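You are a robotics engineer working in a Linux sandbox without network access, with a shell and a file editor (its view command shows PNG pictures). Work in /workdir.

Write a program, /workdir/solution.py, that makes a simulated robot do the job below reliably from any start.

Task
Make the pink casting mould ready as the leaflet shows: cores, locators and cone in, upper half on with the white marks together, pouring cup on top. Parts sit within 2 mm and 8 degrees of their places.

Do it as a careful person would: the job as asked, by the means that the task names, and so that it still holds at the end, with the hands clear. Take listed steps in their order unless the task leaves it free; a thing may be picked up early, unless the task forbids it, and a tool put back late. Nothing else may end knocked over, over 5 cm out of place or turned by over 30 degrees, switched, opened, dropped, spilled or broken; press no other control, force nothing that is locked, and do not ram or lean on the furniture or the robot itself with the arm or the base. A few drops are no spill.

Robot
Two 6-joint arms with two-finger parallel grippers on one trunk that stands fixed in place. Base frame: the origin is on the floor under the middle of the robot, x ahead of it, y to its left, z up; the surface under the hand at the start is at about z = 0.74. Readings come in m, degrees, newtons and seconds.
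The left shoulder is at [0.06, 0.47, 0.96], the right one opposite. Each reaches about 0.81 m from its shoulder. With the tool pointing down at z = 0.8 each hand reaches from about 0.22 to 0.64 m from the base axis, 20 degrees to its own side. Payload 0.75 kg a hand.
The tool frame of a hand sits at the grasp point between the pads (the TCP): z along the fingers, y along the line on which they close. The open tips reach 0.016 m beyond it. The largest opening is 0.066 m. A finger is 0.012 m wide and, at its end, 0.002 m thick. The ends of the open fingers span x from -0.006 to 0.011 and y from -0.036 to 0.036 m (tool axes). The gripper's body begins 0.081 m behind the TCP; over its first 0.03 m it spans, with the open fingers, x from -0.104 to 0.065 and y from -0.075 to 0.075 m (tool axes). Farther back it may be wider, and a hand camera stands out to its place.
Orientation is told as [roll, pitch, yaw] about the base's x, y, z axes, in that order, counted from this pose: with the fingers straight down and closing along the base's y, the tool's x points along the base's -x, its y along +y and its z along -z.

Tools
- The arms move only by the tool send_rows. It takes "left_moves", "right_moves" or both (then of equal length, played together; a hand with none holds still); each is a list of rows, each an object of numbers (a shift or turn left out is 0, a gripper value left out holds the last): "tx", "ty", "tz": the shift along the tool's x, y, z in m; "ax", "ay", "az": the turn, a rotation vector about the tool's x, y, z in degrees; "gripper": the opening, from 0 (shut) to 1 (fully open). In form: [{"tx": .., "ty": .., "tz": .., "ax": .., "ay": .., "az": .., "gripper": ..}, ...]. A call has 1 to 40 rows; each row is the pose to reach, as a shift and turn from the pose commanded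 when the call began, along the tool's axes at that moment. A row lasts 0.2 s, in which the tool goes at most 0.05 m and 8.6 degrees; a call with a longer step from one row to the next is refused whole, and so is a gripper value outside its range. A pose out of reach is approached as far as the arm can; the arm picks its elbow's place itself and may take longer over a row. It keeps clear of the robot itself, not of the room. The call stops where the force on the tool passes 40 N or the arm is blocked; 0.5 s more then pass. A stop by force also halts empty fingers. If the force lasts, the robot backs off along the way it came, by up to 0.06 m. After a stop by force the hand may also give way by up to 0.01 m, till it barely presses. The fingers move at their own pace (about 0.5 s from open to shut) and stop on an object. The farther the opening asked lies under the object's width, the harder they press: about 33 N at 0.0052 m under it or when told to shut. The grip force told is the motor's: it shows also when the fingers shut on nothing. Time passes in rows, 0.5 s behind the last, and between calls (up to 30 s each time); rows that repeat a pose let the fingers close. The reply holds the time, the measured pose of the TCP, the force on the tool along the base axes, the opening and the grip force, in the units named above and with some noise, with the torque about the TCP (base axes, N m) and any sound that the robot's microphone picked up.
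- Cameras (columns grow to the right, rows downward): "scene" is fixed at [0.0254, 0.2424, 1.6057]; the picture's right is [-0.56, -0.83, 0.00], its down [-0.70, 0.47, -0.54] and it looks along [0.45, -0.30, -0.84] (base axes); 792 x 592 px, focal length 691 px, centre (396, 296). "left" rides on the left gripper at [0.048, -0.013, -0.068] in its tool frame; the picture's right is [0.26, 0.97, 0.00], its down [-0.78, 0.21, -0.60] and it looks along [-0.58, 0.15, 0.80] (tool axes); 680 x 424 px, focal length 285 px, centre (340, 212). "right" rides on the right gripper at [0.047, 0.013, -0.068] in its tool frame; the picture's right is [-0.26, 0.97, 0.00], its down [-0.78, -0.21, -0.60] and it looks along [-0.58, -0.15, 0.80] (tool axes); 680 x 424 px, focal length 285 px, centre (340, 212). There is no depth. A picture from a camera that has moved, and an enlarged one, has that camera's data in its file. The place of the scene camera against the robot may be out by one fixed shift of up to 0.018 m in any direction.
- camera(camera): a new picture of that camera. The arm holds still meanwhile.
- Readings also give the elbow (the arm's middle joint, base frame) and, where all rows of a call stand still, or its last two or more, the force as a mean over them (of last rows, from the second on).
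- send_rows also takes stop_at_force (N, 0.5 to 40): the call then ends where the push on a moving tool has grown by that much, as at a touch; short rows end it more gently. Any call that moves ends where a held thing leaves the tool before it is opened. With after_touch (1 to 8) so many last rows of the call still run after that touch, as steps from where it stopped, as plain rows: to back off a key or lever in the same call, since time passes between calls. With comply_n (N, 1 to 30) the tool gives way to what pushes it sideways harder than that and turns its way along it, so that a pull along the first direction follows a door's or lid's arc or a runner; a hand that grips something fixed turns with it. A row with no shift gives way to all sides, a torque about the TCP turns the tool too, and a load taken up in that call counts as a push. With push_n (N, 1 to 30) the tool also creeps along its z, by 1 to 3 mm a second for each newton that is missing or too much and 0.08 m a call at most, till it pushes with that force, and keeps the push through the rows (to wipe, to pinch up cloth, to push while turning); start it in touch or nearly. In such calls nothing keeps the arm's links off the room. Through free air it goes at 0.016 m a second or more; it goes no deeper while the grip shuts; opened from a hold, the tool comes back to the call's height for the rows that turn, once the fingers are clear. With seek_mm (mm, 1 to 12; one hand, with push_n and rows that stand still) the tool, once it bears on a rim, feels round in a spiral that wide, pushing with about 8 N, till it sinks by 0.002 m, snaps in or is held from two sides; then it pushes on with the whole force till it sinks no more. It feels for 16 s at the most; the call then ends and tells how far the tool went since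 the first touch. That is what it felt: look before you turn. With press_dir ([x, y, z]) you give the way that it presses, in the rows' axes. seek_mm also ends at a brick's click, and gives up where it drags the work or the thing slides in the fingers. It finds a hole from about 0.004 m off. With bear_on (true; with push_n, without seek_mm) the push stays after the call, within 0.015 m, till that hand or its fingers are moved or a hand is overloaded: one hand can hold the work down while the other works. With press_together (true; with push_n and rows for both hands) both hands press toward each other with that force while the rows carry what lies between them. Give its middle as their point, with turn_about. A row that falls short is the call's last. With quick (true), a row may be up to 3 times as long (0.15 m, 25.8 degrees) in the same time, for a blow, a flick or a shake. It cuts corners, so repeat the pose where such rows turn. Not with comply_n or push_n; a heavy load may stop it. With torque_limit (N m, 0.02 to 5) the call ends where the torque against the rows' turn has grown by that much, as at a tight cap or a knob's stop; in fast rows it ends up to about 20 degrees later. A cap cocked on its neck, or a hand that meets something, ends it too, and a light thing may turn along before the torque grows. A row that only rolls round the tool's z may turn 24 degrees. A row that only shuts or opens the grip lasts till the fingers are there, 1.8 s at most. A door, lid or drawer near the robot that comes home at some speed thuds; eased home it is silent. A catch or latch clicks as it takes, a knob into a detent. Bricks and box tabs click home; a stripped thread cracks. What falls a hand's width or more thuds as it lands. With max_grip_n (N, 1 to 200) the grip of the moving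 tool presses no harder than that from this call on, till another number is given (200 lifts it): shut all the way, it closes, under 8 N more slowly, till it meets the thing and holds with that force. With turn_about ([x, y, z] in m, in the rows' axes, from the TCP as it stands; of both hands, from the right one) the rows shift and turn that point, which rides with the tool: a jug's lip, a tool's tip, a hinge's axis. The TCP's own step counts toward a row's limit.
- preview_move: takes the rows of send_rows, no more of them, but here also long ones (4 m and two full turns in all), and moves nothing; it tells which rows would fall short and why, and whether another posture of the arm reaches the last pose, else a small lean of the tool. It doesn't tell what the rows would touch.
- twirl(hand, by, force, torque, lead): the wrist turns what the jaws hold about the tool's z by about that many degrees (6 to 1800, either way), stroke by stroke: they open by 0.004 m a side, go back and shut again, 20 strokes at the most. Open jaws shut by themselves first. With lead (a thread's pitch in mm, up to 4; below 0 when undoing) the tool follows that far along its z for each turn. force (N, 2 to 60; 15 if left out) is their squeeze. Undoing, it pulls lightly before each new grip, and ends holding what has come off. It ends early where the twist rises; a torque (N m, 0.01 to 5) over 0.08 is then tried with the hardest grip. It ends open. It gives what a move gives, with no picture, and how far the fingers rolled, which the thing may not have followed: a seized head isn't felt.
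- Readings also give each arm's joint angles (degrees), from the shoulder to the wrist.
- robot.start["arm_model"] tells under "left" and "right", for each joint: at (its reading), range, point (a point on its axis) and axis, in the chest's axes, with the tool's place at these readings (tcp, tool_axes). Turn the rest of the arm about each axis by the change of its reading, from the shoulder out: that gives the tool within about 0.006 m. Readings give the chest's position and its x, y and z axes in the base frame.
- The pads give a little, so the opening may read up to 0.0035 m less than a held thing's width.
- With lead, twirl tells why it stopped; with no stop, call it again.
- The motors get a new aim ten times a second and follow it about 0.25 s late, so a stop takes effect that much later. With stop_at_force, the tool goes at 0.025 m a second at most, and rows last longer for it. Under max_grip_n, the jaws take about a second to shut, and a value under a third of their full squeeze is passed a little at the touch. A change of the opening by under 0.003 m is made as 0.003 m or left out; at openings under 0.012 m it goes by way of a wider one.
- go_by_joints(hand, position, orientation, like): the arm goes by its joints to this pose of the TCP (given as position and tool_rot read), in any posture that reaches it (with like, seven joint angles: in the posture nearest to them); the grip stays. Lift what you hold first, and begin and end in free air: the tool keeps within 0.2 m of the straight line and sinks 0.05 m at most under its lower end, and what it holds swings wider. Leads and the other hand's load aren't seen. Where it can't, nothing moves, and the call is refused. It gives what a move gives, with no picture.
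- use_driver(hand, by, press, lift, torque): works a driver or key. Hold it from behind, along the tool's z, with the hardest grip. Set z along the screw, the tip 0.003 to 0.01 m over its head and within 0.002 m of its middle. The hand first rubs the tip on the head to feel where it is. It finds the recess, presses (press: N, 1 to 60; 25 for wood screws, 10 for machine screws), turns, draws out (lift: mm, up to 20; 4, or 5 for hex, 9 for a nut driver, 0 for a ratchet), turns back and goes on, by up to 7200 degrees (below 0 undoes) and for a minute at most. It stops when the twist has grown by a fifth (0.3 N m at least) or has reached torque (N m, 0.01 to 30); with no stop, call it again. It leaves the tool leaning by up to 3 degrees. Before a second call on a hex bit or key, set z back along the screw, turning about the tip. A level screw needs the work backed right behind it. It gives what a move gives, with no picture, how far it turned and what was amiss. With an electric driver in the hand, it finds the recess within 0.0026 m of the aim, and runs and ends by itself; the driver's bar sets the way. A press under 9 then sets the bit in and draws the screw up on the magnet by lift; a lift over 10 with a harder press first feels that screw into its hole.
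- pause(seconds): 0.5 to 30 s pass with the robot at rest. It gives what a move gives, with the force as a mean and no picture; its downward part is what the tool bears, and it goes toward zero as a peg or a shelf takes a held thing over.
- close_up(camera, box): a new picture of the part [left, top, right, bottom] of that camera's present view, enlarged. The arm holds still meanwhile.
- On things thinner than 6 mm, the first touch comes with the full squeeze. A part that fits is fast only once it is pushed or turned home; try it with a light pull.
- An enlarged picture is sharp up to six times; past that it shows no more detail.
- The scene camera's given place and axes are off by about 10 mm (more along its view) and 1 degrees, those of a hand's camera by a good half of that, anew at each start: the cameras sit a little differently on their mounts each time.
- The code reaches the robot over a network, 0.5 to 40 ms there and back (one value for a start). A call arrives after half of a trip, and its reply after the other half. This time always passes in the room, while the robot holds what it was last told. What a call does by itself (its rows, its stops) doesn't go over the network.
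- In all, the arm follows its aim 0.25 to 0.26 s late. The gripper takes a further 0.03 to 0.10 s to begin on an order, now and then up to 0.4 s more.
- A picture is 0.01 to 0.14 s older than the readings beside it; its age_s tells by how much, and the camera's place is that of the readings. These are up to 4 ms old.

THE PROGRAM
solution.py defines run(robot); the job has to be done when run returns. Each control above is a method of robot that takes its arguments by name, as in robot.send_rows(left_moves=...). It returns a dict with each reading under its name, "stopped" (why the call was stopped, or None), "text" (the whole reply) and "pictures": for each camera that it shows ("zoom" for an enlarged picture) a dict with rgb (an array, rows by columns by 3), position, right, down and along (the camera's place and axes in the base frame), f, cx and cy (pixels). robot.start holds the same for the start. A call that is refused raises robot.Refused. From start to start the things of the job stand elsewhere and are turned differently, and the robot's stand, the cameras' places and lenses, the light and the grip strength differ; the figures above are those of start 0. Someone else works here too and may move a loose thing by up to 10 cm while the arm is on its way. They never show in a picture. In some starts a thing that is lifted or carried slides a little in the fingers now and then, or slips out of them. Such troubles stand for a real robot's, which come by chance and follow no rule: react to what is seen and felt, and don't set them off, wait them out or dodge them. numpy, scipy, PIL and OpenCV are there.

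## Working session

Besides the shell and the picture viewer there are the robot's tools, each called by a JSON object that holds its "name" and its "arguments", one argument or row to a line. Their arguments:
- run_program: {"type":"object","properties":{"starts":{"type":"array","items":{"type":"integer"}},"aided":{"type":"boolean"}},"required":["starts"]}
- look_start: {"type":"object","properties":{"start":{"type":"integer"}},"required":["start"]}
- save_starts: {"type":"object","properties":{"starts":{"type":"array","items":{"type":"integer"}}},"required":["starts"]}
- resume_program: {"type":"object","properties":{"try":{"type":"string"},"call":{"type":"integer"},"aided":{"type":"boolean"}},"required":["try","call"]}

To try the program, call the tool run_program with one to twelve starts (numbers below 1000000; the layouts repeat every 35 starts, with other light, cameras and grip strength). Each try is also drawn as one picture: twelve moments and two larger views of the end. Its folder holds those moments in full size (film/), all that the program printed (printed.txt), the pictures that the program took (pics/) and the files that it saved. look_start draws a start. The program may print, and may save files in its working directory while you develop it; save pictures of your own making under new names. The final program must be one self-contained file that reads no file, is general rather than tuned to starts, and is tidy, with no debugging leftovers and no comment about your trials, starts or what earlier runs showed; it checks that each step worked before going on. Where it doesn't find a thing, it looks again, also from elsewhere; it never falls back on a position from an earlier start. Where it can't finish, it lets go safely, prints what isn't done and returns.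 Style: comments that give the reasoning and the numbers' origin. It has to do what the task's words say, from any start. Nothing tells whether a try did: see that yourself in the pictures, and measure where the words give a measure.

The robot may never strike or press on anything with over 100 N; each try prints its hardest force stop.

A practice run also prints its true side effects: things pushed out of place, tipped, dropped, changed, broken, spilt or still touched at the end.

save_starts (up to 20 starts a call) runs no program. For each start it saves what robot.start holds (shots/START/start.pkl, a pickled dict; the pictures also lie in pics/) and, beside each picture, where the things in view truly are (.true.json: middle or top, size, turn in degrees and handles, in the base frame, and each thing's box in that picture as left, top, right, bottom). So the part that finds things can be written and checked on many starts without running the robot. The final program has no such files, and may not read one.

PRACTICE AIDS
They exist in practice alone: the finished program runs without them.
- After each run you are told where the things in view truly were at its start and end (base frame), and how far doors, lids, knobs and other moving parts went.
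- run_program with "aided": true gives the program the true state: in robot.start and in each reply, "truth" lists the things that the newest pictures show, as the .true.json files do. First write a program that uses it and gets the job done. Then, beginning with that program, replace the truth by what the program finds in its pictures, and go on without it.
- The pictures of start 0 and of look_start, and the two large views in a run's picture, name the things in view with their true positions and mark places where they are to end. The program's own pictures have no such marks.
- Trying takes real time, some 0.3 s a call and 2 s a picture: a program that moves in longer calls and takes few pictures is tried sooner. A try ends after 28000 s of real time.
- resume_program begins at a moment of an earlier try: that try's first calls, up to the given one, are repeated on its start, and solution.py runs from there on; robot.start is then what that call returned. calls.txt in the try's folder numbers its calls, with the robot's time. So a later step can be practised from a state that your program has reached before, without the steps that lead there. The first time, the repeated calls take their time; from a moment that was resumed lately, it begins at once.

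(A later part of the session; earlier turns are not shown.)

```bash
cd /workdir && cat src/h_job.py src/f_plan.py
```

```text
# ---------------------------------------------------------------------------
# The job
# ---------------------------------------------------------------------------

class Job:
    def __init__(self, robot):
        self.scene = Scene(robot)
        self.mishaps = (Blocked, robot.Refused)
        self.arm = None
        # The part in the hand, in the hand's frame; the grip's width; where it may be set down.
        self.held, self.width, self.stages = None, 0.0, None
        # Since a part last went home: the hand's poses in the grips tried, and the steps left.
        self.grips, self.patience = [], 0
        self.ready_to_close = False

    def undone(self):
        return [kind for kind in LEAFLET_ORDER if self.scene.empty_seats(kind)]

    def work(self):
        """Take one step after another. A part needs two, and two more for each change of grip."""
        seated, stopped = -1, False
        while self.undone():
            if len(self.scene.seated) > seated:
                seated, self.patience, self.grips = len(self.scene.seated), 60, []
            self.patience -= 1
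            if self.patience < 0:
                raise GivenUp("too many tries have failed")
            try:
                if stopped:
                    self.back_off()
                stopped = False
                self.step(self.undone()[0])
            except self.mishaps:
                stopped = True

    def step(self, kind):
        scene = self.scene
        if not scene.calibrated:
            scene.prepare()
        elif self.held:
            self.deliver()
        elif not scene.mapped:
            scene.map_bench()
        elif scene.covered:
            self.fetch(UPPER)
        elif kind is UPPER and not self.ready_to_close:
            self.ready_to_close = scene.inspect() and self.undone()[0] is UPPER
        else:
            self.fetch(kind)

    def back_off(self):
        for arm in self.scene.unparked:
            arm.line(shift(z=30) @ arm.hand, 10)
            arm.restate_aim()

    def fetch(self, kind):
        scene = self.scene
        if not scene.lying_about(kind):
            scene.search(kind)
        seats = [scene.mould @ seat for seat in scene.empty_seats(kind)]
        if not seats:
            return
        hand = origin(scene.unparked[0].hand)
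        parts = sorted(scene.lying_about(kind), key=lambda part: length(part.middle - hand))
        spots = scene.bench.free_spots(scene.ground(), kind)
        for part in parts:
            ground = scene.ground(without=part)
            plan = plan_transfer(scene.arms, kind, part.frame, seats, spots, ground, self.grips)
            if plan:
                self.arm, hand, self.width, part.frame, targets, left = plan
                self.stages = targets[len(seats):], left[len(seats):]
                return self.pick(part, hand)
        for part in parts if kind is not UPPER else []:
            plan = plan_pinch(scene.arms, kind, part.frame, scene.ground(without=part), self.grips)
            if plan:
                (self.arm, hand, self.width), self.stages = plan, None
                return self.pick(part, hand)
        if not parts:
            raise GivenUp(f"no {kind.name} can be found")
        # If there is no way to reach a part, most likely it or the bench has been misjudged.
        scene.mapped = False
        self.patience -= 11

    def pick(self, part, hand):
        scene, arm = self.scene, self.arm
        scene.use(arm)
        self.grips.append(hand)
        ground, hold = scene.ground(), inverse(part.frame) @ hand
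        # From 40 mm up the part shows between the open fingers.
        rise = np.clip(10 - ground.clearance(hand, hand_points(WIDEST_GAP)), 40, 70)
        travel(arm, shift(z=rise) @ hand, ground, WIDEST_GAP)
        seen = scene.confirm(arm, part)
        if seen is None:
            return scene.lose(part)
        hand = seen.frame @ hold
        arm.grip(opening_for(self.width))
        arm.line(hand, 7)
        arm.settle(hand, 1.2, 4)
        # The pads centre the part and square it up; the rest of the hand's miss stays.
        miss = step_between(np.eye(4), inverse(arm.hand) @ hand) * [1, 0, 1, 0, 1, 1]
        arm.grip(0)
        if not self.gripping():
            self.let_go()
            return scene.lose(part)
        scene.loose.remove(part)
        self.held = Part(part.kind, nudged(np.eye(4), miss) @ inverse(hold))
        arm.load = part.kind.mass
        self.lift(seen.frame)

    def lift(self, frame):
        """Lift the part from this pose. A heavy one goes up to its full height at once, as the
        arm may be too weak for that farther out; if it doesn't rise, it isn't dragged along."""
        arm = self.arm
        up = shift(z=max(MOULD_TOP + 42 - origin(frame)[Z] if arm.load else 0, 30)) @ arm.hand
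        for _ in range(3):
            arm.line(up, 8)
            if origin(up)[Z] - origin(arm.hand)[Z] < 10:
                return
        self.scene.lose(self.set_down(frame))

    def gripping(self):
        """The thinnest part is 13 mm across, and the pads give by up to 3.5 mm."""
        return 7 < self.arm.gap < self.width + 3

    def let_go(self):
        arm = self.arm
        arm.follow(arm.angles[None], free=False)
        arm.grip(max(opening_for(self.width), arm.gap + 8))
        self.held, arm.load = None, 0.0
        arm.line(shift(z=35) @ arm.hand, 8)

    def see_held(self, sunk=-1):
        """Measure how the part sits in the fingers; gives the fit's score."""
        arm, kind = self.arm, self.held.kind
        part, solid = self.held.carried_by(arm.hand), Above(kind.solid, sunk)
        view = arm.picture() if kind is UPPER else arm.picture(part.middle, 1.8 * kind.height)
        (ahead, across, along), up, still = arm.hand[:3, :3].T, part.frame[:3, Z], np.zeros(3)
        # It can slide along the pads and swing between them, but hardly do anything else.
        lever = part.corners.mean(0) - origin(arm.hand) + 4 * along
        freedom = [np.r_[ahead, still], np.r_[0.3 * across, still], np.r_[along, still]]
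        turns = [2 * across, 0.5 * np.cross(across, up)] + [4 * up] * (kind is DROP)
        freedom += [np.r_[np.radians(np.cross(turn, lever)), turn] for turn in turns]
        frame, score = fit_solid(solid, part.frame, [view], np.array(freedom), 6, 0.6)
        for wider in (3, 8):
            found = fit_solid(solid, part.frame, [view], wider * np.array(freedom), 8, 0.6)
            # A wider search always scores a little better, so it counts only if it does so clearly.
            if found[1] > score + 0.08:
                frame, score = found
        marked = turned_to_mark([view], frame) if kind is UPPER else None
        if score > LEAST_SCORE:
            self.held = Part(kind, inverse(arm.hand) @ (frame if marked is None else marked))
        return score

    def hand_for(self, goal, height):
        """The hand's pose that has the held part so high over the goal."""
        return shift(z=height) @ goal @ inverse(self.held.frame)

    def can_put(self, goal):
        """Whether the hand can still bring the part there, now that it may have slid."""
        hands = self.hand_for(goal, 0)[None]
        return np.isfinite(put_costs(self.arm, hands, self.scene.ground(), -2)[0])

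    def carry_over(self, goal, height):
        travel(self.arm, self.hand_for(goal, height), self.scene.ground(), held=self.held)

    def deliver(self):
        scene, arm, kind = self.scene, self.arm, self.held.kind
        if not self.gripping():
            part, self.held, arm.load = self.held.carried_by(arm.hand), None, 0.0
            return scene.lose(part.carried_by(shift(z=BOARD_TOP + 10 - part.middle[Z])))
        too_soon = kind is UPPER and not self.ready_to_close
        if too_soon or self.stages is None or self.see_held() < LEAST_SCORE:
            return self.set_aside()
        seats = [scene.mould @ seat for seat in scene.empty_seats(kind)]
        put = plan_put(arm, kind, self.held.frame, np.concatenate([seats, self.stages[0]]),
                       np.r_[np.zeros(len(seats)), self.stages[1]], scene.ground())
        if put is None:
            return self.set_aside()
        number, goal = put
        if number < len(seats):
            return self.insert(inverse(scene.mould) @ goal)
        self.carry_over(goal, 25)
        self.see_held()
        if self.can_put(goal):
            scene.loose.append(self.set_down(goal))

    def set_down(self, goal):
        """Lower the part the last bit and let go; gives it as it should now stand."""
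        arm = self.arm
        arm.line(self.hand_for(goal, 4), 6)
        arm.line(self.hand_for(goal, -1), 2, free=False)
        part = self.held.carried_by(arm.hand).settled()
        self.let_go()
        return part

    def put_away(self):
        """Set the part down on a free spot within easy reach, if possible so that it rests."""
        scene, part = self.scene, self.held.carried_by(self.arm.hand)
        ground = scene.ground()
        spots = scene.bench.free_spots(ground, part.kind)
        spot, turn = grid(np.arange(len(spots)), np.arange(0, 360, 30.0))
        # Within 480 mm of a shoulder the hand can lean any way.
        far = np.min([length(spots - shoulder) for shoulder in SHOULDERS.values()], 0) - 480
        remoteness = (far.clip(0) / 60)**2 + length(spots - part.middle) / 300
        for posed in (part.righted(), part):
            foot = np.r_[posed.middle[:2], posed.corners[:, Z].min()]
            goals = shift_to(spots[spot]) @ about(Z, turn) @ shift_to(-foot) @ posed.frame
            costs = put_costs(self.arm, self.hand_for(goals, 2), ground, -2) + remoteness[spot]
            if np.isfinite(costs).any():
                self.carry_over(goals[costs.argmin()], 25)
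                return self.set_down(goals[costs.argmin()])
        # With no spot in reach, it is lowered onto what lies under it.
        return self.set_down(shift(z=-ground.clearance(np.eye(4), part.skin)) @ part.frame)

    def set_aside(self):
        """Put the part away and look at it afresh."""
        self.ready_to_close &= self.held.kind is not UPPER
        self.scene.lose(self.put_away())

    def see_mould(self):
        """The lower half's frame as it is seen past the held part, or None."""
        view = self.scene.masked(self.arm.picture(), [self.held.carried_by(self.arm.hand)])
        return self.scene.sight_mould(self.arm, view)

    def insert(self, seat):
        scene, arm, kind = self.scene, self.arm, self.held.kind
        entry, expected = ENTRIES[kind], scene.mould
        # The seated parts stand up to 18 mm over the top.
        self.carry_over(expected @ seat, max(kind.depth, entry) + 22)
        # The upper half hides the lower one; it goes by the look that was taken just before.
        if kind is not UPPER and self.see_mould() is None:
            self.set_aside()
            return scene.find_mould()
        if length(step_between(expected, scene.mould)) > 12:
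            return
        for _ in range(3 if kind is UPPER else 5):
            arm.line(arm.swung_up(self.hand_for(scene.mould @ seat, entry), 5), 5)
            self.see_held()
            mould = None if kind is UPPER else self.see_mould()
            goal = (scene.mould if mould is None else mould) @ seat
            if not self.can_put(goal) or length(step_between(expected @ seat, goal)) > 12:
                return arm.line(shift(z=22) @ arm.hand, 5)
            if self.enter(goal):
                break
        else:
            if kind is not UPPER:
                arm.line(shift(z=30) @ arm.hand, 5)
                return self.set_aside()
        self.ready_to_close = False
        self.let_go()
        self.check_seat(Part(kind, seat))

    def enter(self, goal):
        """One try at the hole; tells whether the part has gone home."""
        arm, kind = self.arm, self.held.kind
        entry = ENTRIES[kind]
        hover = arm.swung_up(self.hand_for(goal, entry), 5)
        miss = step_between(arm.hand, hover)
        if length(miss[:3] * [1, 1, 0.8]) > 2.5 or length(miss[3:]) > 1.2:
            arm.line(hover, 3)
        arm.swing_in(origin(self.held.frame), origin(goal) + [0, 0, entry - 0.5])
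        # The chamfers are 2.3 mm high at most; a part that has got past them is in its hole. One
        # that stands on the rim is pushed, and only then felt in, as a search that begins inside
        # the hole drags the mould about. From more than a chamfer away it would wander off.
        for how in (dict(push_n=6), dict(push_n=4, seek_mm=4)):
            miss = origin(arm.hand @ self.held.frame) - origin(goal)
            if abs(miss[Z] - entry) < 2.5 and length(miss[:2]) < 2.3:
                arm.press(**how)
        # In its hole it may jam as the hand pulls sideways; a fresh push from there frees it.
        for _ in range(2):
            if 1.3 < self.height_over(goal) < entry - 2:
                arm.line(shift(z=-1.5 - self.height_over(goal)) @ arm.hand, 2.5, free=False)
        # Pressed on the rim, the part may have slid up in the fingers; the picture shows that.
        felt = self.height_over(goal)
        self.see_held(entry if kind is not UPPER else -1)
        return max(felt, self.height_over(goal)) < min(entry / 2, 4)

    def height_over(self, goal):
        return origin(self.arm.hand @ self.held.frame)[Z] - origin(goal)[Z]

    def check_seat(self, part):
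        """Look at the part that has just been let go in its seat; in doubt, look more closely."""
        scene = self.scene
        if part.kind in INSERTS:
            view = self.arm.picture()
            mould = scene.sight_mould(self.arm, view)
            if mould is not None and is_seated(part, [view.from_within(mould)]):
                return scene.seated.append(part)
        scene.lose(part.carried_by(scene.mould))

    def finish(self):
        """Leave the hands empty and clear of the work."""
        for _ in range(3):
            try:
                if self.held and self.gripping():
                    self.put_away()
                for arm in list(self.scene.unparked):
                    self.scene.park(arm)
                return
            except self.mishaps:
                continue


def run(robot):
    job = Job(robot)
    try:
        job.work()
    except GivenUp as reason:
        print(f"Giving up: {reason}.")
    job.finish()
    for kind in job.undone():
        print(f"Not done: {len(job.scene.empty_seats(kind))} x {kind.name}")


# ---------------------------------------------------------------------------
# Planning. A part goes from one pose to another if one arm can hold it in the
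# same way at both. Where it can't go straight to its seat (it lies on its side,
# or only the other arm reaches the seat), it is set down and taken anew.
# ---------------------------------------------------------------------------

REGRASP_COST = 6.0


class Holds:
    """The ways to hold a kind of part: hand frames in the part's frame."""

    def __init__(self, kind):
        yaws, pitches = grid(np.arange(0, 360, 10.0), np.arange(-180, 180, 5.0))
        hands = hand_frame([0, 0, kind.grip_height], yaws, pitches)
        self.costs = np.zeros(len(hands))
        if kind is UPPER:
            # The camera sees the white mark between the fingers up to 40 degrees to either side.
            self.costs = np.select([abs(pitches) > 40, abs(wrapped(yaws)) > 30], [np.inf, 1.5])
        # Holds of a round part that differ only in yaw are the same hold.
        self.groups = np.arange(len(hands)) if kind.keyed else np.arange(len(hands)) % 72
        self.on_tip = np.zeros(len(hands), bool)
        if kind is DROP:
            # Its facets lie flat on the pads at 10 and 30 degrees; beyond, a pad meets the tip.
            askew = abs(wrapped(2 * yaws)) / 2
            self.on_tip = askew > 30
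            self.costs = np.select([self.on_tip, askew % 20 == 0], [2.0, 0.4], askew / 100)
            # Taken by its two ends it can be rolled to a side on which it is easier to take.
            sides, rolls = grid([-90.0, 90.0], np.arange(0, 360, 10.0))
            ends = shift(-1.5, 0, 11) @ about(Z, rolls) @ about(X, sides)
            hands = np.concatenate([hands, ends])
            self.costs = np.r_[self.costs, np.zeros(len(ends))]
            self.on_tip = np.r_[self.on_tip, np.zeros(len(ends), bool)]
            self.groups = np.arange(len(hands))
        gripped = kind.solid.corners[kind.solid.corners[:, Z] > 30 * (kind is UPPER) - 1]
        across = carry(inverse(hands), gripped)[..., Y]
        self.widths = np.ptp(across, axis=1)
        # The tips reach 2.5 mm past the part's axis, so that the pads bear on it, not their ends.
        self.hands = hands @ shift(0, (across.max(1) + across.min(1)) / 2, 2.5)


HOLDS = {kind: Holds(kind) for kind in LEAFLET_ORDER}


def opening_for(width):
    """5.5 mm a side is well over the hand's miss, and still fits between the seated parts."""
    return np.minimum(width + 11, WIDEST_GAP)


def pose_costs(arm, hands, gap, ground, slack):
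    """How awkward these poses of the hand are; infinite where out of reach or too near a thing."""
    tilts = 180 - lean(hands)
    costs = strain(arm.angles_for(hands), slack) + (tilts / 35)**2 + (hands[:, Z, Y] / 0.2)**2
    good = np.flatnonzero(np.isfinite(costs))
    costs[good] += strain(arm.angles_for(shift(z=35) @ hands[good]), min(slack, 0)) / 4
    points = hand_points(gap)
    tips = points[:, Z] > -20
    for chunk in np.array_split(good, len(good) // 2000 + 1):
        placed = carry(hands[chunk], points)
        room = placed[..., Z] - ground.at(placed)
        body = room[:, ~tips].min(1, initial=99)
        blocked = (room[:, tips].min(1, initial=99) < slack / 2 - 1.5) | (body < 3 + slack)
        costs[chunk] += np.where(blocked, np.inf, ((22 - body).clip(0) / 10)**2)
    return costs


def overload(arm, kind, hands):
    """A cost for a heavy part far out: at about 11 N m the shoulder holds it but can't lift it."""
    if not kind.mass:
        return 0.0
    torque = gravity_torques(arm.side, arm.angles_for(hands), kind.mass)[..., 1]
    return ((torque - 10.3).clip(0) / 0.5)**2


def graded_costs(arm, hands, widths, ground, slack):
    """The pose costs for hands that are each opened for a grip of its own width."""
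    costs, gaps = np.zeros(len(hands)), 2 * np.round(opening_for(widths) / 2)
    for gap in np.unique(gaps):
        costs[gaps == gap] = pose_costs(arm, hands[gaps == gap], gap, ground, slack)
    return costs


def hold_costs(arm, kind, frames, ground):
    """The cost of each hold at each of these poses of the part."""
    holds = HOLDS[kind]
    up = frames[:, Z, :3]
    # Leaning more, the gripper's body or the lower finger would touch the bench.
    usable = ((up @ holds.hands[:, :3, Z].T < -np.cos(np.radians(53))) & np.isfinite(holds.costs)
              & (abs(up @ holds.hands[:, :3, Y].T) < np.sin(np.radians(22))))
    # A pad can take a drop core's tip only if that points well up from the table.
    usable &= ~holds.on_tip | (up[:, [X]] < -0.3) | (abs(up[:, [Z]]) > 0.9)
    which, how = np.nonzero(usable)
    costs = np.full(usable.shape, np.inf, np.float32)
    # 3 mm and degrees are kept in hand, as the part will not sit quite as planned.
    hands = frames[which] @ holds.hands[how]
    costs[which, how] = (graded_costs(arm, hands, holds.widths[how], ground, 3)
                         + overload(arm, kind, hands))
    return costs + holds.costs


def by_group(kind, costs):
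    return costs if kind.keyed else costs.reshape(len(costs), -1, 72).min(1)


def variants(kind, frame):
    """The frames that describe the same pose; a round part is spun so that its y is level."""
    if not kind.keyed:
        frame = frame @ about(Z, heading(-frame[Z, :3]))
    return np.array([frame, kind.flipped(frame)] if kind.two_ended else [frame])


def wariness(hands, tried):
    """A cost for poses of the hand that are like those of grips that have come to nothing."""
    costs = np.zeros(hands.shape[:-2])
    for hand in tried:
        # Scaled so that a turn of 20 degrees counts as much as a shift of 25 mm.
        costs += 2 * np.exp(-(((hands - hand) * [2, 2, 2, 0.04])**2).sum((-1, -2)))
    return costs


def plan_transfer(arms, kind, frame, seats, spots, ground, tried):
    """The first step of the cheapest way to one of the seats, or None.

    Gives the arm, the hand's pose, the grip's width, the part's frame as it is meant to be held,
    the poses at which to put it (the seats first) and the cost that is left from each.
    """
    starts = variants(kind, frame)
    hands = starts[:, None] @ HOLDS[kind].hands
    # An overload counts more where the part has to be lifted.
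    takes = [hold_costs(arm, kind, starts, ground) + wariness(hands, tried)
             + 3 * overload(arm, kind, hands) for arm in arms]
    targets, left = np.array(seats), np.zeros(len(seats))
    puts = [by_group(kind, hold_costs(arm, kind, targets, ground)) for arm in arms]

    def onward():
        return [(put + left[:, None]).min(0) for put in puts]

    def totals():
        return np.array([take + rest[HOLDS[kind].groups] for take, rest in zip(takes, onward())])

    # Ways with a stop are only worked out while they might be cheaper than the best so far.
    for number, (tip, spin) in enumerate(kind.rests):
        if totals().min() < REGRASP_COST * (2.5 if number else 1) or tip == 180 or not len(spots):
            break
        yaws = np.arange(0, 360, 30.0) if tip or kind.keyed else np.zeros(1)
        spot, yaw = grid(np.arange(len(spots)), yaws)
        stages = kind.resting(spots[spot], yaw, tip, spin)
        puts = [np.vstack([put, by_group(kind, hold_costs(arm, kind, stages, ground))])
                for arm, put in zip(arms, puts)]
        targets, left = np.concatenate([targets, stages]), np.r_[left, np.full(len(stages), np.inf)]
        for _ in range(3):
            via = np.min([(put + rest).min(1) for put, rest in zip(puts, onward())], 0)
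            left = np.minimum(left, via + REGRASP_COST)
    costs = totals()
    if not np.isfinite(costs.min()):
        return None
    arm, start, hold = np.unravel_index(costs.argmin(), costs.shape)
    return arms[arm], hands[start, hold], HOLDS[kind].widths[hold], starts[start], targets, left


def plan_pinch(arms, kind, frame, ground, tried):
    """A hold, square or not, on a part that no proper one reaches: arm, hand and width, or None.

    It serves to bring the part nearer. At need it uses up the margins for ground and joints.
    """
    point = carry(frame, np.array([kind.middle if kind.two_ended else [0, 0, kind.grip_height]]))[0]
    yaws, pitches, rolls, aside, up = np.random.default_rng(len(tried)).uniform(-1, 1, (5, 60000))
    # Cubed, most of the rolls and shifts are slight; the largest still leave a pad on the part.
    hands = (shift(z=3 * abs(up**3)) @ hand_frame(point, 180 * yaws, 60 * pitches)
             @ about(X, 22 * rolls**3) @ shift(4 * aside**3))
    closing = hands[:, :3, Y]
    across = kind.solid.corners @ (closing @ frame[:3, :3]).T
    across += ((origin(frame) - origin(hands)) * closing).sum(1)
    widths = np.ptp(across, axis=0)
    hands = hands @ shift(0, (across.max(0) + across.min(0)) / 2, 2.5)
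    extra = 4 * (abs(closing @ frame[:3, Z]) + up**6 + aside**6) + wariness(hands, tried)
    for slack in (2, -1, -4):
        costs = np.array([graded_costs(arm, hands, widths, ground, slack) + extra for arm in arms])
        costs[:, widths > WIDEST_GAP - 5] = np.inf
        arm, best = np.unravel_index(costs.argmin(), costs.shape)
        if np.isfinite(costs[arm, best]):
            return arms[arm], hands[best], widths[best]
    return None


def put_costs(arm, hands, ground, slack=0):
    """The pose costs for a hand that puts a part down; it may lean up to 58 degrees for that."""
    usable = (lean(hands) > 122 + slack) & (abs(hands[:, Z, Y]) < np.sin(np.radians(28 - slack)))
    costs = np.full(len(hands), np.inf)
    costs[usable] = pose_costs(arm, hands[usable], opening_for(arm.gap), ground, slack)
    return costs + abs(arm.angles_for(hands) - arm.angles).max(1, initial=0) / 400


def plan_put(arm, kind, held, targets, left, ground):
    """The best target for the part as it truly sits in the hand: its number and pose, or None."""
    spins = about(Z, np.zeros(1) if kind.keyed else np.arange(0, 360, 5.0))
    which, spin = grid(np.flatnonzero(np.isfinite(left)), np.arange(len(spins)))
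    frames = targets[which] @ spins[spin]
    hands = frames @ inverse(held)
    costs = put_costs(arm, hands, ground) + overload(arm, kind, hands) + left[which]
    if not np.isfinite(costs).any():
        return None
    return which[costs.argmin()], frames[costs.argmin()]
```

```bash
cd /workdir && cat src/a_geometry.py && cat exp/dbg.py && cat ed.py
```

```text
"""Make the pink casting mould ready, in the leaflet's order: the cone, four drop cores, four round
cores and three locators into the lower half, then the upper half, then the pouring cup.

The holes leave well under a millimetre of play, while the hands lie several millimetres and degrees
from where they are read. So all is measured with the hand cameras: each arm is calibrated on the
lower half's engraving, and before a part goes in, one camera measures both it and its hole. Parts
may be moved or slip, so every step ends with a check, and what has gone missing is searched for.
"""

import copy

import cv2
import numpy as np
from scipy.spatial.transform import Rotation

# ---------------------------------------------------------------------------
# Frames. Lengths are in millimetres and angles in degrees. A frame is a 4 x 4
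# matrix; the helpers also take whole arrays of them.
# ---------------------------------------------------------------------------

X, Y, Z = range(3)
DOWN = np.array([0, 0, -1.0])


def shift(x=0.0, y=0.0, z=0.0):
    x, y, z = np.broadcast_arrays(x, y, z)
    frame = np.tile(np.eye(4), x.shape + (1, 1))
    frame[..., :3, 3] = np.stack([x, y, z], -1)
    return frame


def shift_to(point):
    return shift(*np.moveaxis(np.asarray(point, float), -1, 0))


def about(axis, degrees):
    angle = np.radians(degrees)
    frame = np.tile(np.eye(4), angle.shape + (1, 1))
    a, b = (axis + 1) % 3, (axis + 2) % 3
    frame[..., a, a] = frame[..., b, b] = np.cos(angle)
    frame[..., b, a] = np.sin(angle)
    frame[..., a, b] = -np.sin(angle)
    return frame


def frame_of(point, axes):
    frame = shift_to(point)
    frame[..., :3, :3] = axes
    return frame


def origin(frame):
    return frame[..., :3, 3]


def inverse(frame):
    axes = np.swapaxes(frame[..., :3, :3], -1, -2)
    return frame_of(-(axes @ frame[..., :3, 3:])[..., 0], axes)


def carry(frame, points):
    """Points given in the frame, in the axes that the frame is given in."""
    return points @ np.swapaxes(frame[..., :3, :3], -1, -2) + frame[..., None, :3, 3]


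def nudged(frame, step):
    """The frame shifted by step[:3] and turned about its origin by step[3:]."""
    step = np.asarray(step, float)
    turn = Rotation.from_rotvec(step[..., 3:], degrees=True).as_matrix()
    return frame_of(origin(frame) + step[..., :3], turn @ frame[..., :3, :3])


def step_between(start, end):
    """The step that nudges the one frame onto the other."""
    turn = end[..., :3, :3] @ np.swapaxes(start[..., :3, :3], -1, -2)
    turn = Rotation.from_matrix(turn).as_rotvec(degrees=True)
    return np.concatenate([origin(end) - origin(start), turn], -1)


def length(vectors):
    return np.linalg.norm(vectors, axis=-1)


def unit(vectors):
    return vectors / np.maximum(length(vectors), 1e-9)[..., None]


def level(degrees):
    """The level unit vector with this heading."""
    angle = np.radians(degrees)
    return np.stack([np.cos(angle), np.sin(angle), 0 * angle], -1)


def heading(vectors):
    return np.degrees(np.arctan2(vectors[..., Y], vectors[..., X]))


def angle_between(a, b):
    return np.degrees(np.arccos(np.clip((unit(a) * unit(b)).sum(-1), -1, 1)))


def wrapped(degrees):
    return (degrees + 180) % 360 - 180


def lean(frame):
    """How far the frame's z is from pointing up."""
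    return np.degrees(np.arccos(np.clip(frame[..., Z, Z], -1, 1)))


def grid(*ranges):
    """Every combination of the ranges, as one flat array for each of them."""
    return [values.ravel() for values in np.meshgrid(*ranges, indexing="ij")]


# ---------------------------------------------------------------------------
# Kinematics. The six joints are waist, shoulder, elbow, forearm roll, wrist
# pitch and wrist roll; the lengths and ranges are those of the robot's arm model.
# ---------------------------------------------------------------------------

SHOULDERS = {"left": np.array([60.0, 470, 960]), "right": np.array([60.0, -470, 960])}
UPPER_ARM = np.array([59.55, 0, 300])
FOREARM = 300.0
WRIST_TO_TCP = 199.7
FINGERS_DOWN = about(Y, 180.0)
JOINT_SIGNS = {"left": np.array([-1, 1, 1, -1, 1, -1]), "right": np.ones(6)}
# The wrist is kept bent, away from its singularity, and all joints some degrees
# inside their ranges, since the command has to run ahead of the joint.
LOWEST_ANGLES = np.array([-120, -60, -59, -150, 10, -168.0])
HIGHEST_ANGLES = np.array([120, 66, 80, 150, 118, 168.0])


def links(side, angles):
    """Frames after each of the six joints, and that of the TCP."""
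    offsets = [SHOULDERS[side], (0, 0, 0), UPPER_ARM, (FOREARM, 0, 0), (0, 0, 0), (0, 0, 0)]
    frames = [np.eye(4)]
    for joint, (offset, axis) in enumerate(zip(offsets, (Z, Y, Y, X, Y, X))):
        frames.append(frames[-1] @ shift(*offset) @ about(axis, angles[..., joint]))
    return frames[1:] + [frames[-1] @ shift(WRIST_TO_TCP) @ about(Y, 90.0)]


def tcp_of(side, angles):
    return links(side, angles)[-1]


def angles_of(side, tcp):
    """Joint angles, elbow up, for a pose of the TCP; out of reach the arm is straight."""
    wrist = origin(tcp) - WRIST_TO_TCP * tcp[..., :3, Z] - SHOULDERS[side]
    out, up, span, upper = length(wrist[..., :2]), wrist[..., Z], length(wrist), length(UPPER_ARM)
    bend = np.clip((upper**2 + span**2 - FOREARM**2) / (2 * upper * span), -1, 1)
    rise = np.arctan2(up, out) + np.arccos(bend)
    waist = heading(wrist)
    shoulder = np.degrees(np.arctan2(UPPER_ARM[Z], UPPER_ARM[X]) - rise)
    droop = -np.degrees(np.arctan2(up - upper * np.sin(rise), out - upper * np.cos(rise)))
    rest = about(Y, -droop) @ about(Z, -waist) @ tcp @ about(Y, -90.0)
    twists = np.degrees([np.arctan2(rest[..., Y, X], -rest[..., Z, X]),
                         np.arccos(np.clip(rest[..., X, X], -1, 1)),
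                         np.arctan2(rest[..., X, Y], rest[..., X, Z])])
    return np.stack([waist, shoulder, droop - shoulder, *twists], -1)


def gravity_torques(side, angles, load):
    """Torque of the weight on each joint in N m, for links of about 0.75 kg and a load in kg."""
    frames = links(side, angles)
    at = [origin(frame) / 1000 for frame in frames]
    masses = [(1, 0.8, (at[1] + at[2]) / 2), (2, 0.75, (at[2] + at[3]) / 2),
              (4, 0.75, at[3] + 0.4 * (at[6] - at[3])), (4, load, at[6])]
    torques = np.zeros(np.shape(angles))
    for joint, axis in ((1, Y), (2, Y), (3, X), (4, Y)):
        for last_joint, mass, centre in masses:
            if joint <= last_joint:
                moment = np.cross(centre - at[joint], [0, 0, -9.8 * mass])
                torques[..., joint] += (moment * frames[joint][..., :3, axis]).sum(-1)
    return torques


def hand_frame(point, yaw, pitch):
    """A hand whose fingers close along a level line; pitch swings them away from the camera."""
    return shift_to(point) @ about(Z, yaw) @ about(Y, -np.asarray(pitch, float)) @ FINGERS_DOWN
import pickle, time, traceback, functools
np.set_printoptions(precision=1,suppress=True,linewidth=200)
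REC=[]; MOVES=[]; G=dict(n=0,truth=[],off=np.zeros(3)); LOG=open('log.txt','w',buffering=1)
KN={'drop core':DROP,'round core':ROUND,'domed locator':LOCATOR,'spreader cone':CONE,'upper mould half':UPPER,'pouring cup':CUP}
def log(*a): print('%4d'%G['n'],*a,file=LOG)
def say(*a):
    log(*a); G['said']=G.get('said',0)+1
    if G['said']<8 or a[0].startswith(('END','Trace','OUT')): print(G['n'],' '.join(map(str,a))[:(900 if a[0].startswith('Trace') else 90)])
BUDGET=1100
class OutOfCalls(Exception): pass
class Spy:
    def __init__(s,r):
        s.r=r; s.start=dict(r.start); s.Refused=r.Refused; P=s.start['pictures']=dict(r.start.get('pictures') or {})
        for c in ('left','right'):
            if c not in P: P[c]=r.camera(camera=c)['pictures'][c]
    def __getattr__(s,n):
        f=getattr(s.r,n)
        def g(**k):
            try: r=f(**k)
            except s.r.Refused as e: say('REFUSED',n,e); raise
            G['n']+=1
            if G['n']>BUDGET: raise OutOfCalls()
            if r.get('stopped'): (log if 'push_n' in k else say)('STOPPED',n,r['stopped'])
            extra=[l for l in r.get('text','').split('\n') if n in('send_rows','go_by_joints') and not l.startswith(('clock','left_','right_','chest','left joints allow','right joints allow')) and 'stops so far' not in l]
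            if extra: log('TEXT',extra)
            if 'truth' in r and r.get('pictures'): G['truth']=r['truth']
            return r
        return g
def wrap(owner,name):
    def deco(f):
        old=getattr(owner,name) if owner else globals()[name]
        def new(*a,**k): return f(old,*a,**k)
        setattr(owner,name,new) if owner else globals().__setitem__(name,new)
    return deco
def true_of(part):
    T=[t for t in G['truth'] if KN.get(t['name']) is part.kind]
    for t in G['truth']:
        if t['name']=='lower mould half' and 'offset' not in G and G['job'].scene.bench.board is not None: G['offset']=origin(G['job'].scene.mould)-np.array(t['centre'])*1000-[0,0,10]
    if not T: return ''
    t=min(T,key=lambda t:length(np.array(t['centre'])*1000-part.middle))
    return 'TRUE %s t%s'%(np.array(t['centre'])*1000+G.get('offset',0)-part.middle,t['tilt'])
def desc(p): return '%s %s lean %.0f'%(p.kind.name,p.middle.round(),lean(p.frame))
@wrap(Arm,'picture')
def _(old,s,*a):
    v=old(s,*a); n=G['n']; cv2.imwrite(f'x_{n}.jpg',v.rgb[...,::-1],[cv2.IMWRITE_JPEG_QUALITY,95,cv2.IMWRITE_JPEG_SAMPLING_FACTOR,cv2.IMWRITE_JPEG_SAMPLING_FACTOR_444])
    REC.append(dict(name=n,f=v.focal,cx=v.middle[0]+.5,cy=v.middle[1]+.5,place=v.place,hand=s.hand,gap=s.gap,side=s.side,angles=s.angles,truth=G['truth'],fits=[],mould=s.calibration.mould())); v.rec=REC[-1]; return v
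@wrap(Arm,'follow')
def _(old,s,path,*a,**k):
    b=s.angles; old(s,path,*a,**k); MOVES.append(dict(n=G['n'],side=s.side,before=b,goal=path[-1],aim=s.aim,got=s.angles,way=s.way,load=s.load,force=s.reply[s.side+'_wrist_force'],free=k.get('free',True)))
@wrap(None,'travel')
def _(old,arm,hand,*a,**k):
    n=G['n']; G['trav']=[]; old(arm,hand,*a,**k); e=step_between(hand,arm.hand)
    if G['trav'] and (G['trav'][0]>45 or length(e[:3])>8): log('  travel top +%.0f miss'%G['trav'][0],e[:3],G['n']-n)
@wrap(Arm,'follow')
def _(old,s,path,*a,**k):
    z=origin(s.calibration.hand(s.side,np.vstack([s.angles,path])))[:,2]; G.setdefault('trav',[]).append(z.max()-max(z[0],z[-1])); old(s,path,*a,**k)
@wrap(Arm,'restate_aim')
def _(old,s): (say if G['n']>2 and not G.get('seeking') else log)('restate',s.side,s.aim-s.angles); old(s)
@wrap(Arm,'find_mount')
def _(old,s): r=old(s); log('mount',s.side,'%.2f'%r[0],step_between(usual_mount(s.side),r[1])); return r
@wrap(Calibration,'learn')
def _(old,s,side,angles,m,sp):
    e=step_between(s.mould(),m); r=old(s,side,angles,m,sp); (log if r else say)('  learn',side,e,r); return r
@wrap(Scene,'sight_mould')
def _(old,s,a,v):
    r=old(s,a,v); v.rec['seen']=r if r is None else inverse(v.place)@r
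    if r is None: log('  mould not seen')
    return r
@wrap(Scene,'survey')
def _(old,s,p,*a):
    log('survey',len(p),a); old(s,p,*a); m={k.name:s.missing(k) for k in LEAFLET_ORDER if s.missing(k)}; (say if m else log)('missing',m)
    if 'scene' not in G: G['scene']=1; pickle.dump((s.calibration.state,s.bench.fixed.astype(np.float16),np.packbits(s.bench.bare),s.bench.board,[(p.kind.name,p.frame) for p in s.loose]),open('scene.pkl','wb'))
@wrap(Scene,'examine')
def _(old,s,p): log('examine',p); old(s,p)
@wrap(None,'recognise')
def _(old,P,p,g):
    r=old(P,p,g); log('  recognise',r[0] and desc(Part(*r[:2])),'%.2f'%r[2],r[0] and true_of(Part(*r[:2])))
    for q in P:
        if r[0]: q.view.rec['fits'].append((r[0].name,inverse(q.view.place)@r[1]))
    return r
@wrap(None,'fit_solid')
def _(old,solid,frame,views,*a):
    r=old(solid,frame,views,*a); G.setdefault('fits',[]).append((r,frame,views)); del G['fits'][:-3]; return r
def note_fit(kind,frame,view): view.rec['fits'].append((kind.name,inverse(view.place)@frame))
@wrap(Scene,'confirm')
def _(old,s,a,p):
    r=old(s,a,p); (f,sc),_,V=G['fits'][-1]; note_fit(p.kind,f,V[0]); (log if r else say)('  confirm',p.kind.name,'%.2f'%sc,r is not None,step_between(p.frame,f),true_of(Part(p.kind,f))); return r
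@wrap(Scene,'lose')
def _(old,s,p): (log if p.kind in(UPPER,CUP) else say)('LOSE',desc(p)); old(s,p)
@wrap(Job,'pick')
def _(old,s,p,h):
    log('PICK',desc(p),s.arm.side,'tilt %.0f'%(180-lean(h)),'camdown' if h[2,0]<0 else 'camup','roll %.0f'%np.degrees(np.arcsin(h[2,1])),'width %.1f'%s.width,'PINCH' if s.stages is None else ''); old(s,p,h); log('  gap',s.arm.gap)
@wrap(Job,'see_held')
def _(old,s,*a):
    b=s.held; r=old(s,*a); m=shift_to(b.kind.middle); note_fit(b.kind,s.arm.hand@s.held.frame,G['fits'][-1][2][0])
    log('  held %.2f %.2f %.2f'%tuple(x[0][1] for x in G['fits'][-3:]),step_between(b.frame@m,s.held.frame@m),'gap %.1f'%s.arm.gap,true_of(s.held.carried_by(s.arm.hand))); return r
@wrap(Job,'gripping')
def _(old,s):
    r=old(s)
    if not r: say('NO GRIP gap %.1f'%s.arm.gap)
    return r
@wrap(Job,'can_put')
def _(old,s,g):
    r=old(s,g)
    if not r: say('CANNOT PUT')
    return r
@wrap(Arm,'press')
def _(old,s,**k):
    a=s.hand; t=s.reply['clock']; G['seeking']=1; G['tries']+=.1 if 'seek_mm' in k else .01; old(s,**k); G['seeking']=0; log('  seek' if 'seek_mm' in k else '  push',step_between(a,s.hand),'dt %.0f'%(s.reply['clock']-t))
@wrap(Job,'lift')
def _(old,s,f):
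    a=s.arm.hand; n=G['n']; tq=gravity_torques(s.arm.side,s.arm.angles,s.arm.load)[1]; old(s,f)
    if s.arm.load or G['n']-n>1: log('  lift tq %.1f'%tq,step_between(a,s.arm.hand),G['n']-n)
@wrap(Job,'carry_over')
def _(old,s,g,h):
    old(s,g,h); log('  carried',step_between(s.hand_for(g,h),s.arm.hand),'tq %.1f'%gravity_torques(s.arm.side,s.arm.angles,s.arm.load)[1])
@wrap(Arm,'swing_in')
def _(old,s,foot,mouth):
    n=G['n']; a=carry(s.hand,foot[None])[0]-mouth; old(s,foot,mouth); log('  swing from',a,'calls',G['n']-n,'to',carry(s.hand,foot[None])[0]-mouth+[0,0,ENTRIES[G['job'].held.kind]-.5])
@wrap(Job,'enter')
def _(old,s,g):
    G['tries']+=1; b=s.held; r=old(s,g); T=true_of(s.held.carried_by(s.arm.hand))
    log('  down',r,step_between(g,s.arm.hand@b.frame)[:3],step_between(g,s.arm.hand@s.held.frame),s.arm.reply[s.arm.side+'_wrist_force'],T); return r
@wrap(None,'upper_half_under')
def _(old,V,neck):
    f,sc=old(V,neck); log('  upper',origin(f),'lean %.1f score %.2f'%(lean(f),sc),true_of(Part(UPPER,f)))
    for v in V: note_fit(UPPER,f,v)
    return f,sc
@wrap(Scene,'sight_closed_mould')
def _(old,s,v):
    m=s.mould; r=old(s,v); (f,sc)=max((x[0] for x in G['fits'][-2:] if x[2][0] is v),key=lambda x:x[1]); log('  closed %.2f'%sc,step_between(m,f)[:3]); note_fit(UPPER,f,v); return r
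@wrap(Scene,'inspect')
def _(old,s): log('inspect'); G['insp']=1; r=old(s); G['insp']=0; log('inspected',r,len(s.seated)); return r
@wrap(Job,'set_down')
def _(old,s,g): log('SET DOWN',desc(Part(s.held.kind,g)),'tilt %.0f'%(180-lean(s.hand_for(g,0)))); r=old(s,g); log('  at',step_between(g,r.frame)); return r
@wrap(Job,'set_aside')
def _(old,s): say('ASIDE',s.held.kind.name); return old(s)
@wrap(Job,'insert')
def _(old,s,seat):
    h=s.hand_for(s.scene.mould@seat,0); log('INSERT',s.held.kind.name,origin(seat),'tilt %.0f'%(180-lean(h)),'camdown' if h[2,0]<0 else 'camup'); G['tries']=0; k=s.held.kind; old(s,seat); G.setdefault('all',[]).append(k.name[0]+'%g'%G['tries'])
@wrap(Arm,'settle')
def _(old,s,h,*a): e=step_between(h,s.hand); n=G['n']; old(s,h,*a); log('  settle',e[:3],'->',step_between(h,s.hand),G['n']-n)
@wrap(None,'is_seated')
def _(old,p,V):
    r=old(p,V); (a,_,_),(b,_,_)=G['fits'][-2:]
    for v in V: note_fit(p.kind,a[0],v)
    (log if r or G.get('insp') else say)('  seated',p.kind.name,r,'%.2f %.2f'%(a[1],b[1]),'%.1f %.1f'%(p.misfit(a[0]),p.misfit(b[0])),true_of(p.carried_by(G['job'].scene.mould))); return r
@wrap(Job,'__init__')
def _(old,s,r): G['job']=s; old(s,r)
@wrap(None,'run')
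def _(old,robot):
    t=time.time(); c=time.process_time()
    try: old(Spy(robot))
    except OutOfCalls: say('OUT OF CALLS')
    except Exception: say(traceback.format_exc())
    pickle.dump(dict(rec=REC,moves=MOVES),open('rec.pkl','wb'))
    say('END %.0fs cpu %.0fs pics %d'%(time.time()-t,time.process_time()-c,len(REC)),*G.get('all',[]))
import glob
def _find(a):
    fs=[f for f in glob.glob('/workdir/src/*.py')+['/workdir/exp/dbg.py']*0 if a in open(f).read()]
    if len(fs)!=1 or open(fs[0]).read().count(a)!=1: print('!!! NO UNIQUE MATCH',fs,repr(a[:90])); return None
    return fs[0]
def sub(a,b):
    p=_find(a)
    if p: s=open(p).read(); open(p,'w').write(s.replace(a,b))
def between(a,b,new):
    p=_find(a)
    if p:
        s=open(p).read(); i=s.index(a)
        if b and b not in s[i+1:]: print('!!! NO END',b); return
        j=s.index(b,i+1) if b else len(s); open(p,'w').write(s[:i]+new+s[j:])
```

```bash
cd /workdir && ls runs | tail -40 && grep -h "TEXT" runs/02*/log.txt | sed 's/[0-9.-]\+/N/g' | cut -c1-330 | sort | uniq -c | sort -rn | head -30; cat exp/short.py
```

```text
018_start26
018_start27
019_start15
019_start17
019_start19
019_start2
019_start28
019_start29
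019_start30
019_start32
019_start33
019_start34
020_start35
020_start36
020_start37
020_start38
020_start39
020_start40
020_start41
020_start42
020_start43
020_start44
020_start45
020_start46
021_start47
021_start48
021_start49
021_start50
021_start51
021_start52
021_start53
021_start54
021_start55
021_start56
021_start57
021_start58
022_start58
023_start58
024_start58
025_start0
     34  N TEXT ['the left tool went since the first touch: [N, N, N]', 'stopped in row N (left hand): it sank and bears again, or is held from two sides; the commanded pose is now the measured one']
     25  N TEXT ['the right tool went since the first touch: [N, N, N]', 'stopped in row N (right hand): it sank and bears again, or is held from two sides; the commanded pose is now the measured one']
     12  N TEXT ['the right tool went since the first touch: [N, N, N]']
     10  N TEXT ["right hand out of reach, approached as far as the arm can: row N (row N: the arm would meet the robot's body; short by N m and N degrees)"]
      8  N TEXT ['the left tool went since the first touch: [N, N, N]']
      2  N TEXT ['stopped in row N (right hand): the held thing left the tool; the commanded pose is now the measured one']
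      1  N TEXT ['stopped in row N (right hand): the arm was blocked (hand on something outside); the commanded pose is now the measured one']
      1  N TEXT ['stopped in row N (left hand): the held thing left the tool; the commanded pose is now the measured one']
      1  N TEXT ['right hand out of reach, approached as far as the arm can: row N (row N: joint N at its end (N is at the shoulder); short by N m and N degrees)']

def run(robot):
    np.set_printoptions(precision=1,suppress=True,linewidth=200)
    arm=Arm(robot,'right',Calibration()); arm.restate_aim()
    def show(tag):
        print(tag,origin(tcp_of('right',arm.angles)),'aim-angles',arm.aim-arm.angles,arm.reply['stopped'],[l for l in arm.reply['text'].split('\n') if 'reach' in l],[k for k in arm.reply if not k.startswith(('left','right'))])
    arm.follow(arm.angles_for(hand_frame([300,-350,960],0.,0.))[None]); show('a')
    # into the body and out again in one call
    P=[[260,-380,960],[220,-410,960],[180,-440,960],[140,-460,960],[180,-440,960],[220,-410,960],[260,-380,960],[300,-350,960]]
    arm.follow(arm.angles_for(hand_frame(np.array(P,float),0.,0.))); show('b')
    arm.read(robot.send_rows(right_moves=[{}]*3)); show('zero rows')
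    arm.read(robot.send_rows(right_moves=[{'tx':-.03}]*3)); show('30 ahead')
    arm.aim=arm.aim_for(arm.angles,arm.way); arm.restate_aim(); show('restated')
    arm.follow(arm.angles_for(hand_frame([300,-350,960],0.,0.))[None]); show('c')
    # beyond reach and back in one call
    for far in (700,):
        aims=arm.angles_for(hand_frame([520,-350,1000],0.,0.))[None]; arm.follow(aims); show('d')
        arm.read(robot.send_rows(right_moves=[{'tz':-.04*k} for k in (1,2,3,4,5,6,5,4,3,2,1,0)])); show('up and back')
        arm.read(robot.send_rows(right_moves=[{}]*3)); show('zero rows')
```

```bash
cd /workdir && grep -n "out of reach\|leant\|REFUSED" runs/0{19,20,21,22,23,24}*/log.txt | cut -c1-420 | head -40
```

```text
runs/019_start15/log.txt:205: 394 TEXT ["left hand out of reach, approached as far as the arm can: row 6 (row 6: the arm would meet the robot's body; short by 0.005 m and 0.0 degrees)"]
runs/019_start15/log.txt:206: 395 TEXT ["left hand out of reach, approached as far as the arm can: row 1 (row 1: the arm would meet the robot's body; short by 0.003 m and 1.0 degrees)"]
runs/020_start46/log.txt:149: 311 TEXT ["right hand out of reach, approached as far as the arm can: row 2 (row 2: the arm would meet the robot's body; short by 0.003 m and 0.0 degrees)"]
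runs/024_start58/log.txt:91: 277 TEXT ["right hand out of reach, approached as far as the arm can: row 8 (row 8: the arm would meet the robot's body; short by 0.006 m and 7.0 degrees)"]
runs/024_start58/log.txt:93: 277 REFUSED go_by_joints it found no way there; nothing moved
runs/024_start58/log.txt:94: 278 TEXT ["right hand out of reach, approached as far as the arm can: row 1 (row 1: the arm would meet the robot's body; short by 0.006 m and 7.0 degrees)"]
runs/024_start58/log.txt:102: 294 TEXT ["right hand out of reach, approached as far as the arm can: row 11 (row 11: the arm would meet the robot's body; short by 0.005 m and 7.0 degrees)"]
runs/024_start58/log.txt:103: 295 TEXT ["right hand out of reach, approached as far as the arm can: row 1 (row 1: the arm would meet the robot's body; short by 0.003 m and 4.0 degrees)"]
runs/024_start58/log.txt:105: 295 REFUSED go_by_joints it found no way there; nothing moved
runs/024_start58/log.txt:106: 296 TEXT ["right hand out of reach, approached as far as the arm can: row 1 (row 1: the arm would meet the robot's body; short by 0.006 m and 7.0 degrees)"]
runs/024_start58/log.txt:109: 299 REFUSED go_by_joints it found no way there; nothing moved
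runs/024_start58/log.txt:110: 300 TEXT ["right hand out of reach, approached as far as the arm can: row 1 (row 1: the arm would meet the robot's body; short by 0.006 m and 7.0 degrees)"]
runs/024_start58/log.txt:116: 313 TEXT ["right hand out of reach, approached as far as the arm can: row 10 (row 10: the arm would meet the robot's body; short by 0.003 m and 4.0 degrees)"]
runs/024_start58/log.txt:117: 314 TEXT ["right hand out of reach, approached as far as the arm can: row 1 (row 1: the arm would meet the robot's body; short by 0.002 m and 4.0 degrees)"]
runs/024_start58/log.txt:119: 314 REFUSED go_by_joints it found no way there; nothing moved
runs/024_start58/log.txt:120: 315 TEXT ["right hand out of reach, approached as far as the arm can: row 1 (row 1: the arm would meet the robot's body; short by 0.004 m and 7.0 degrees)"]
runs/024_start58/log.txt:124: 318 TEXT ['right hand out of reach, approached as far as the arm can: row 7 (row 7: joint 2 at its end (1 is at the shoulder); short by 0.021 m and 5.0 degrees)']
```

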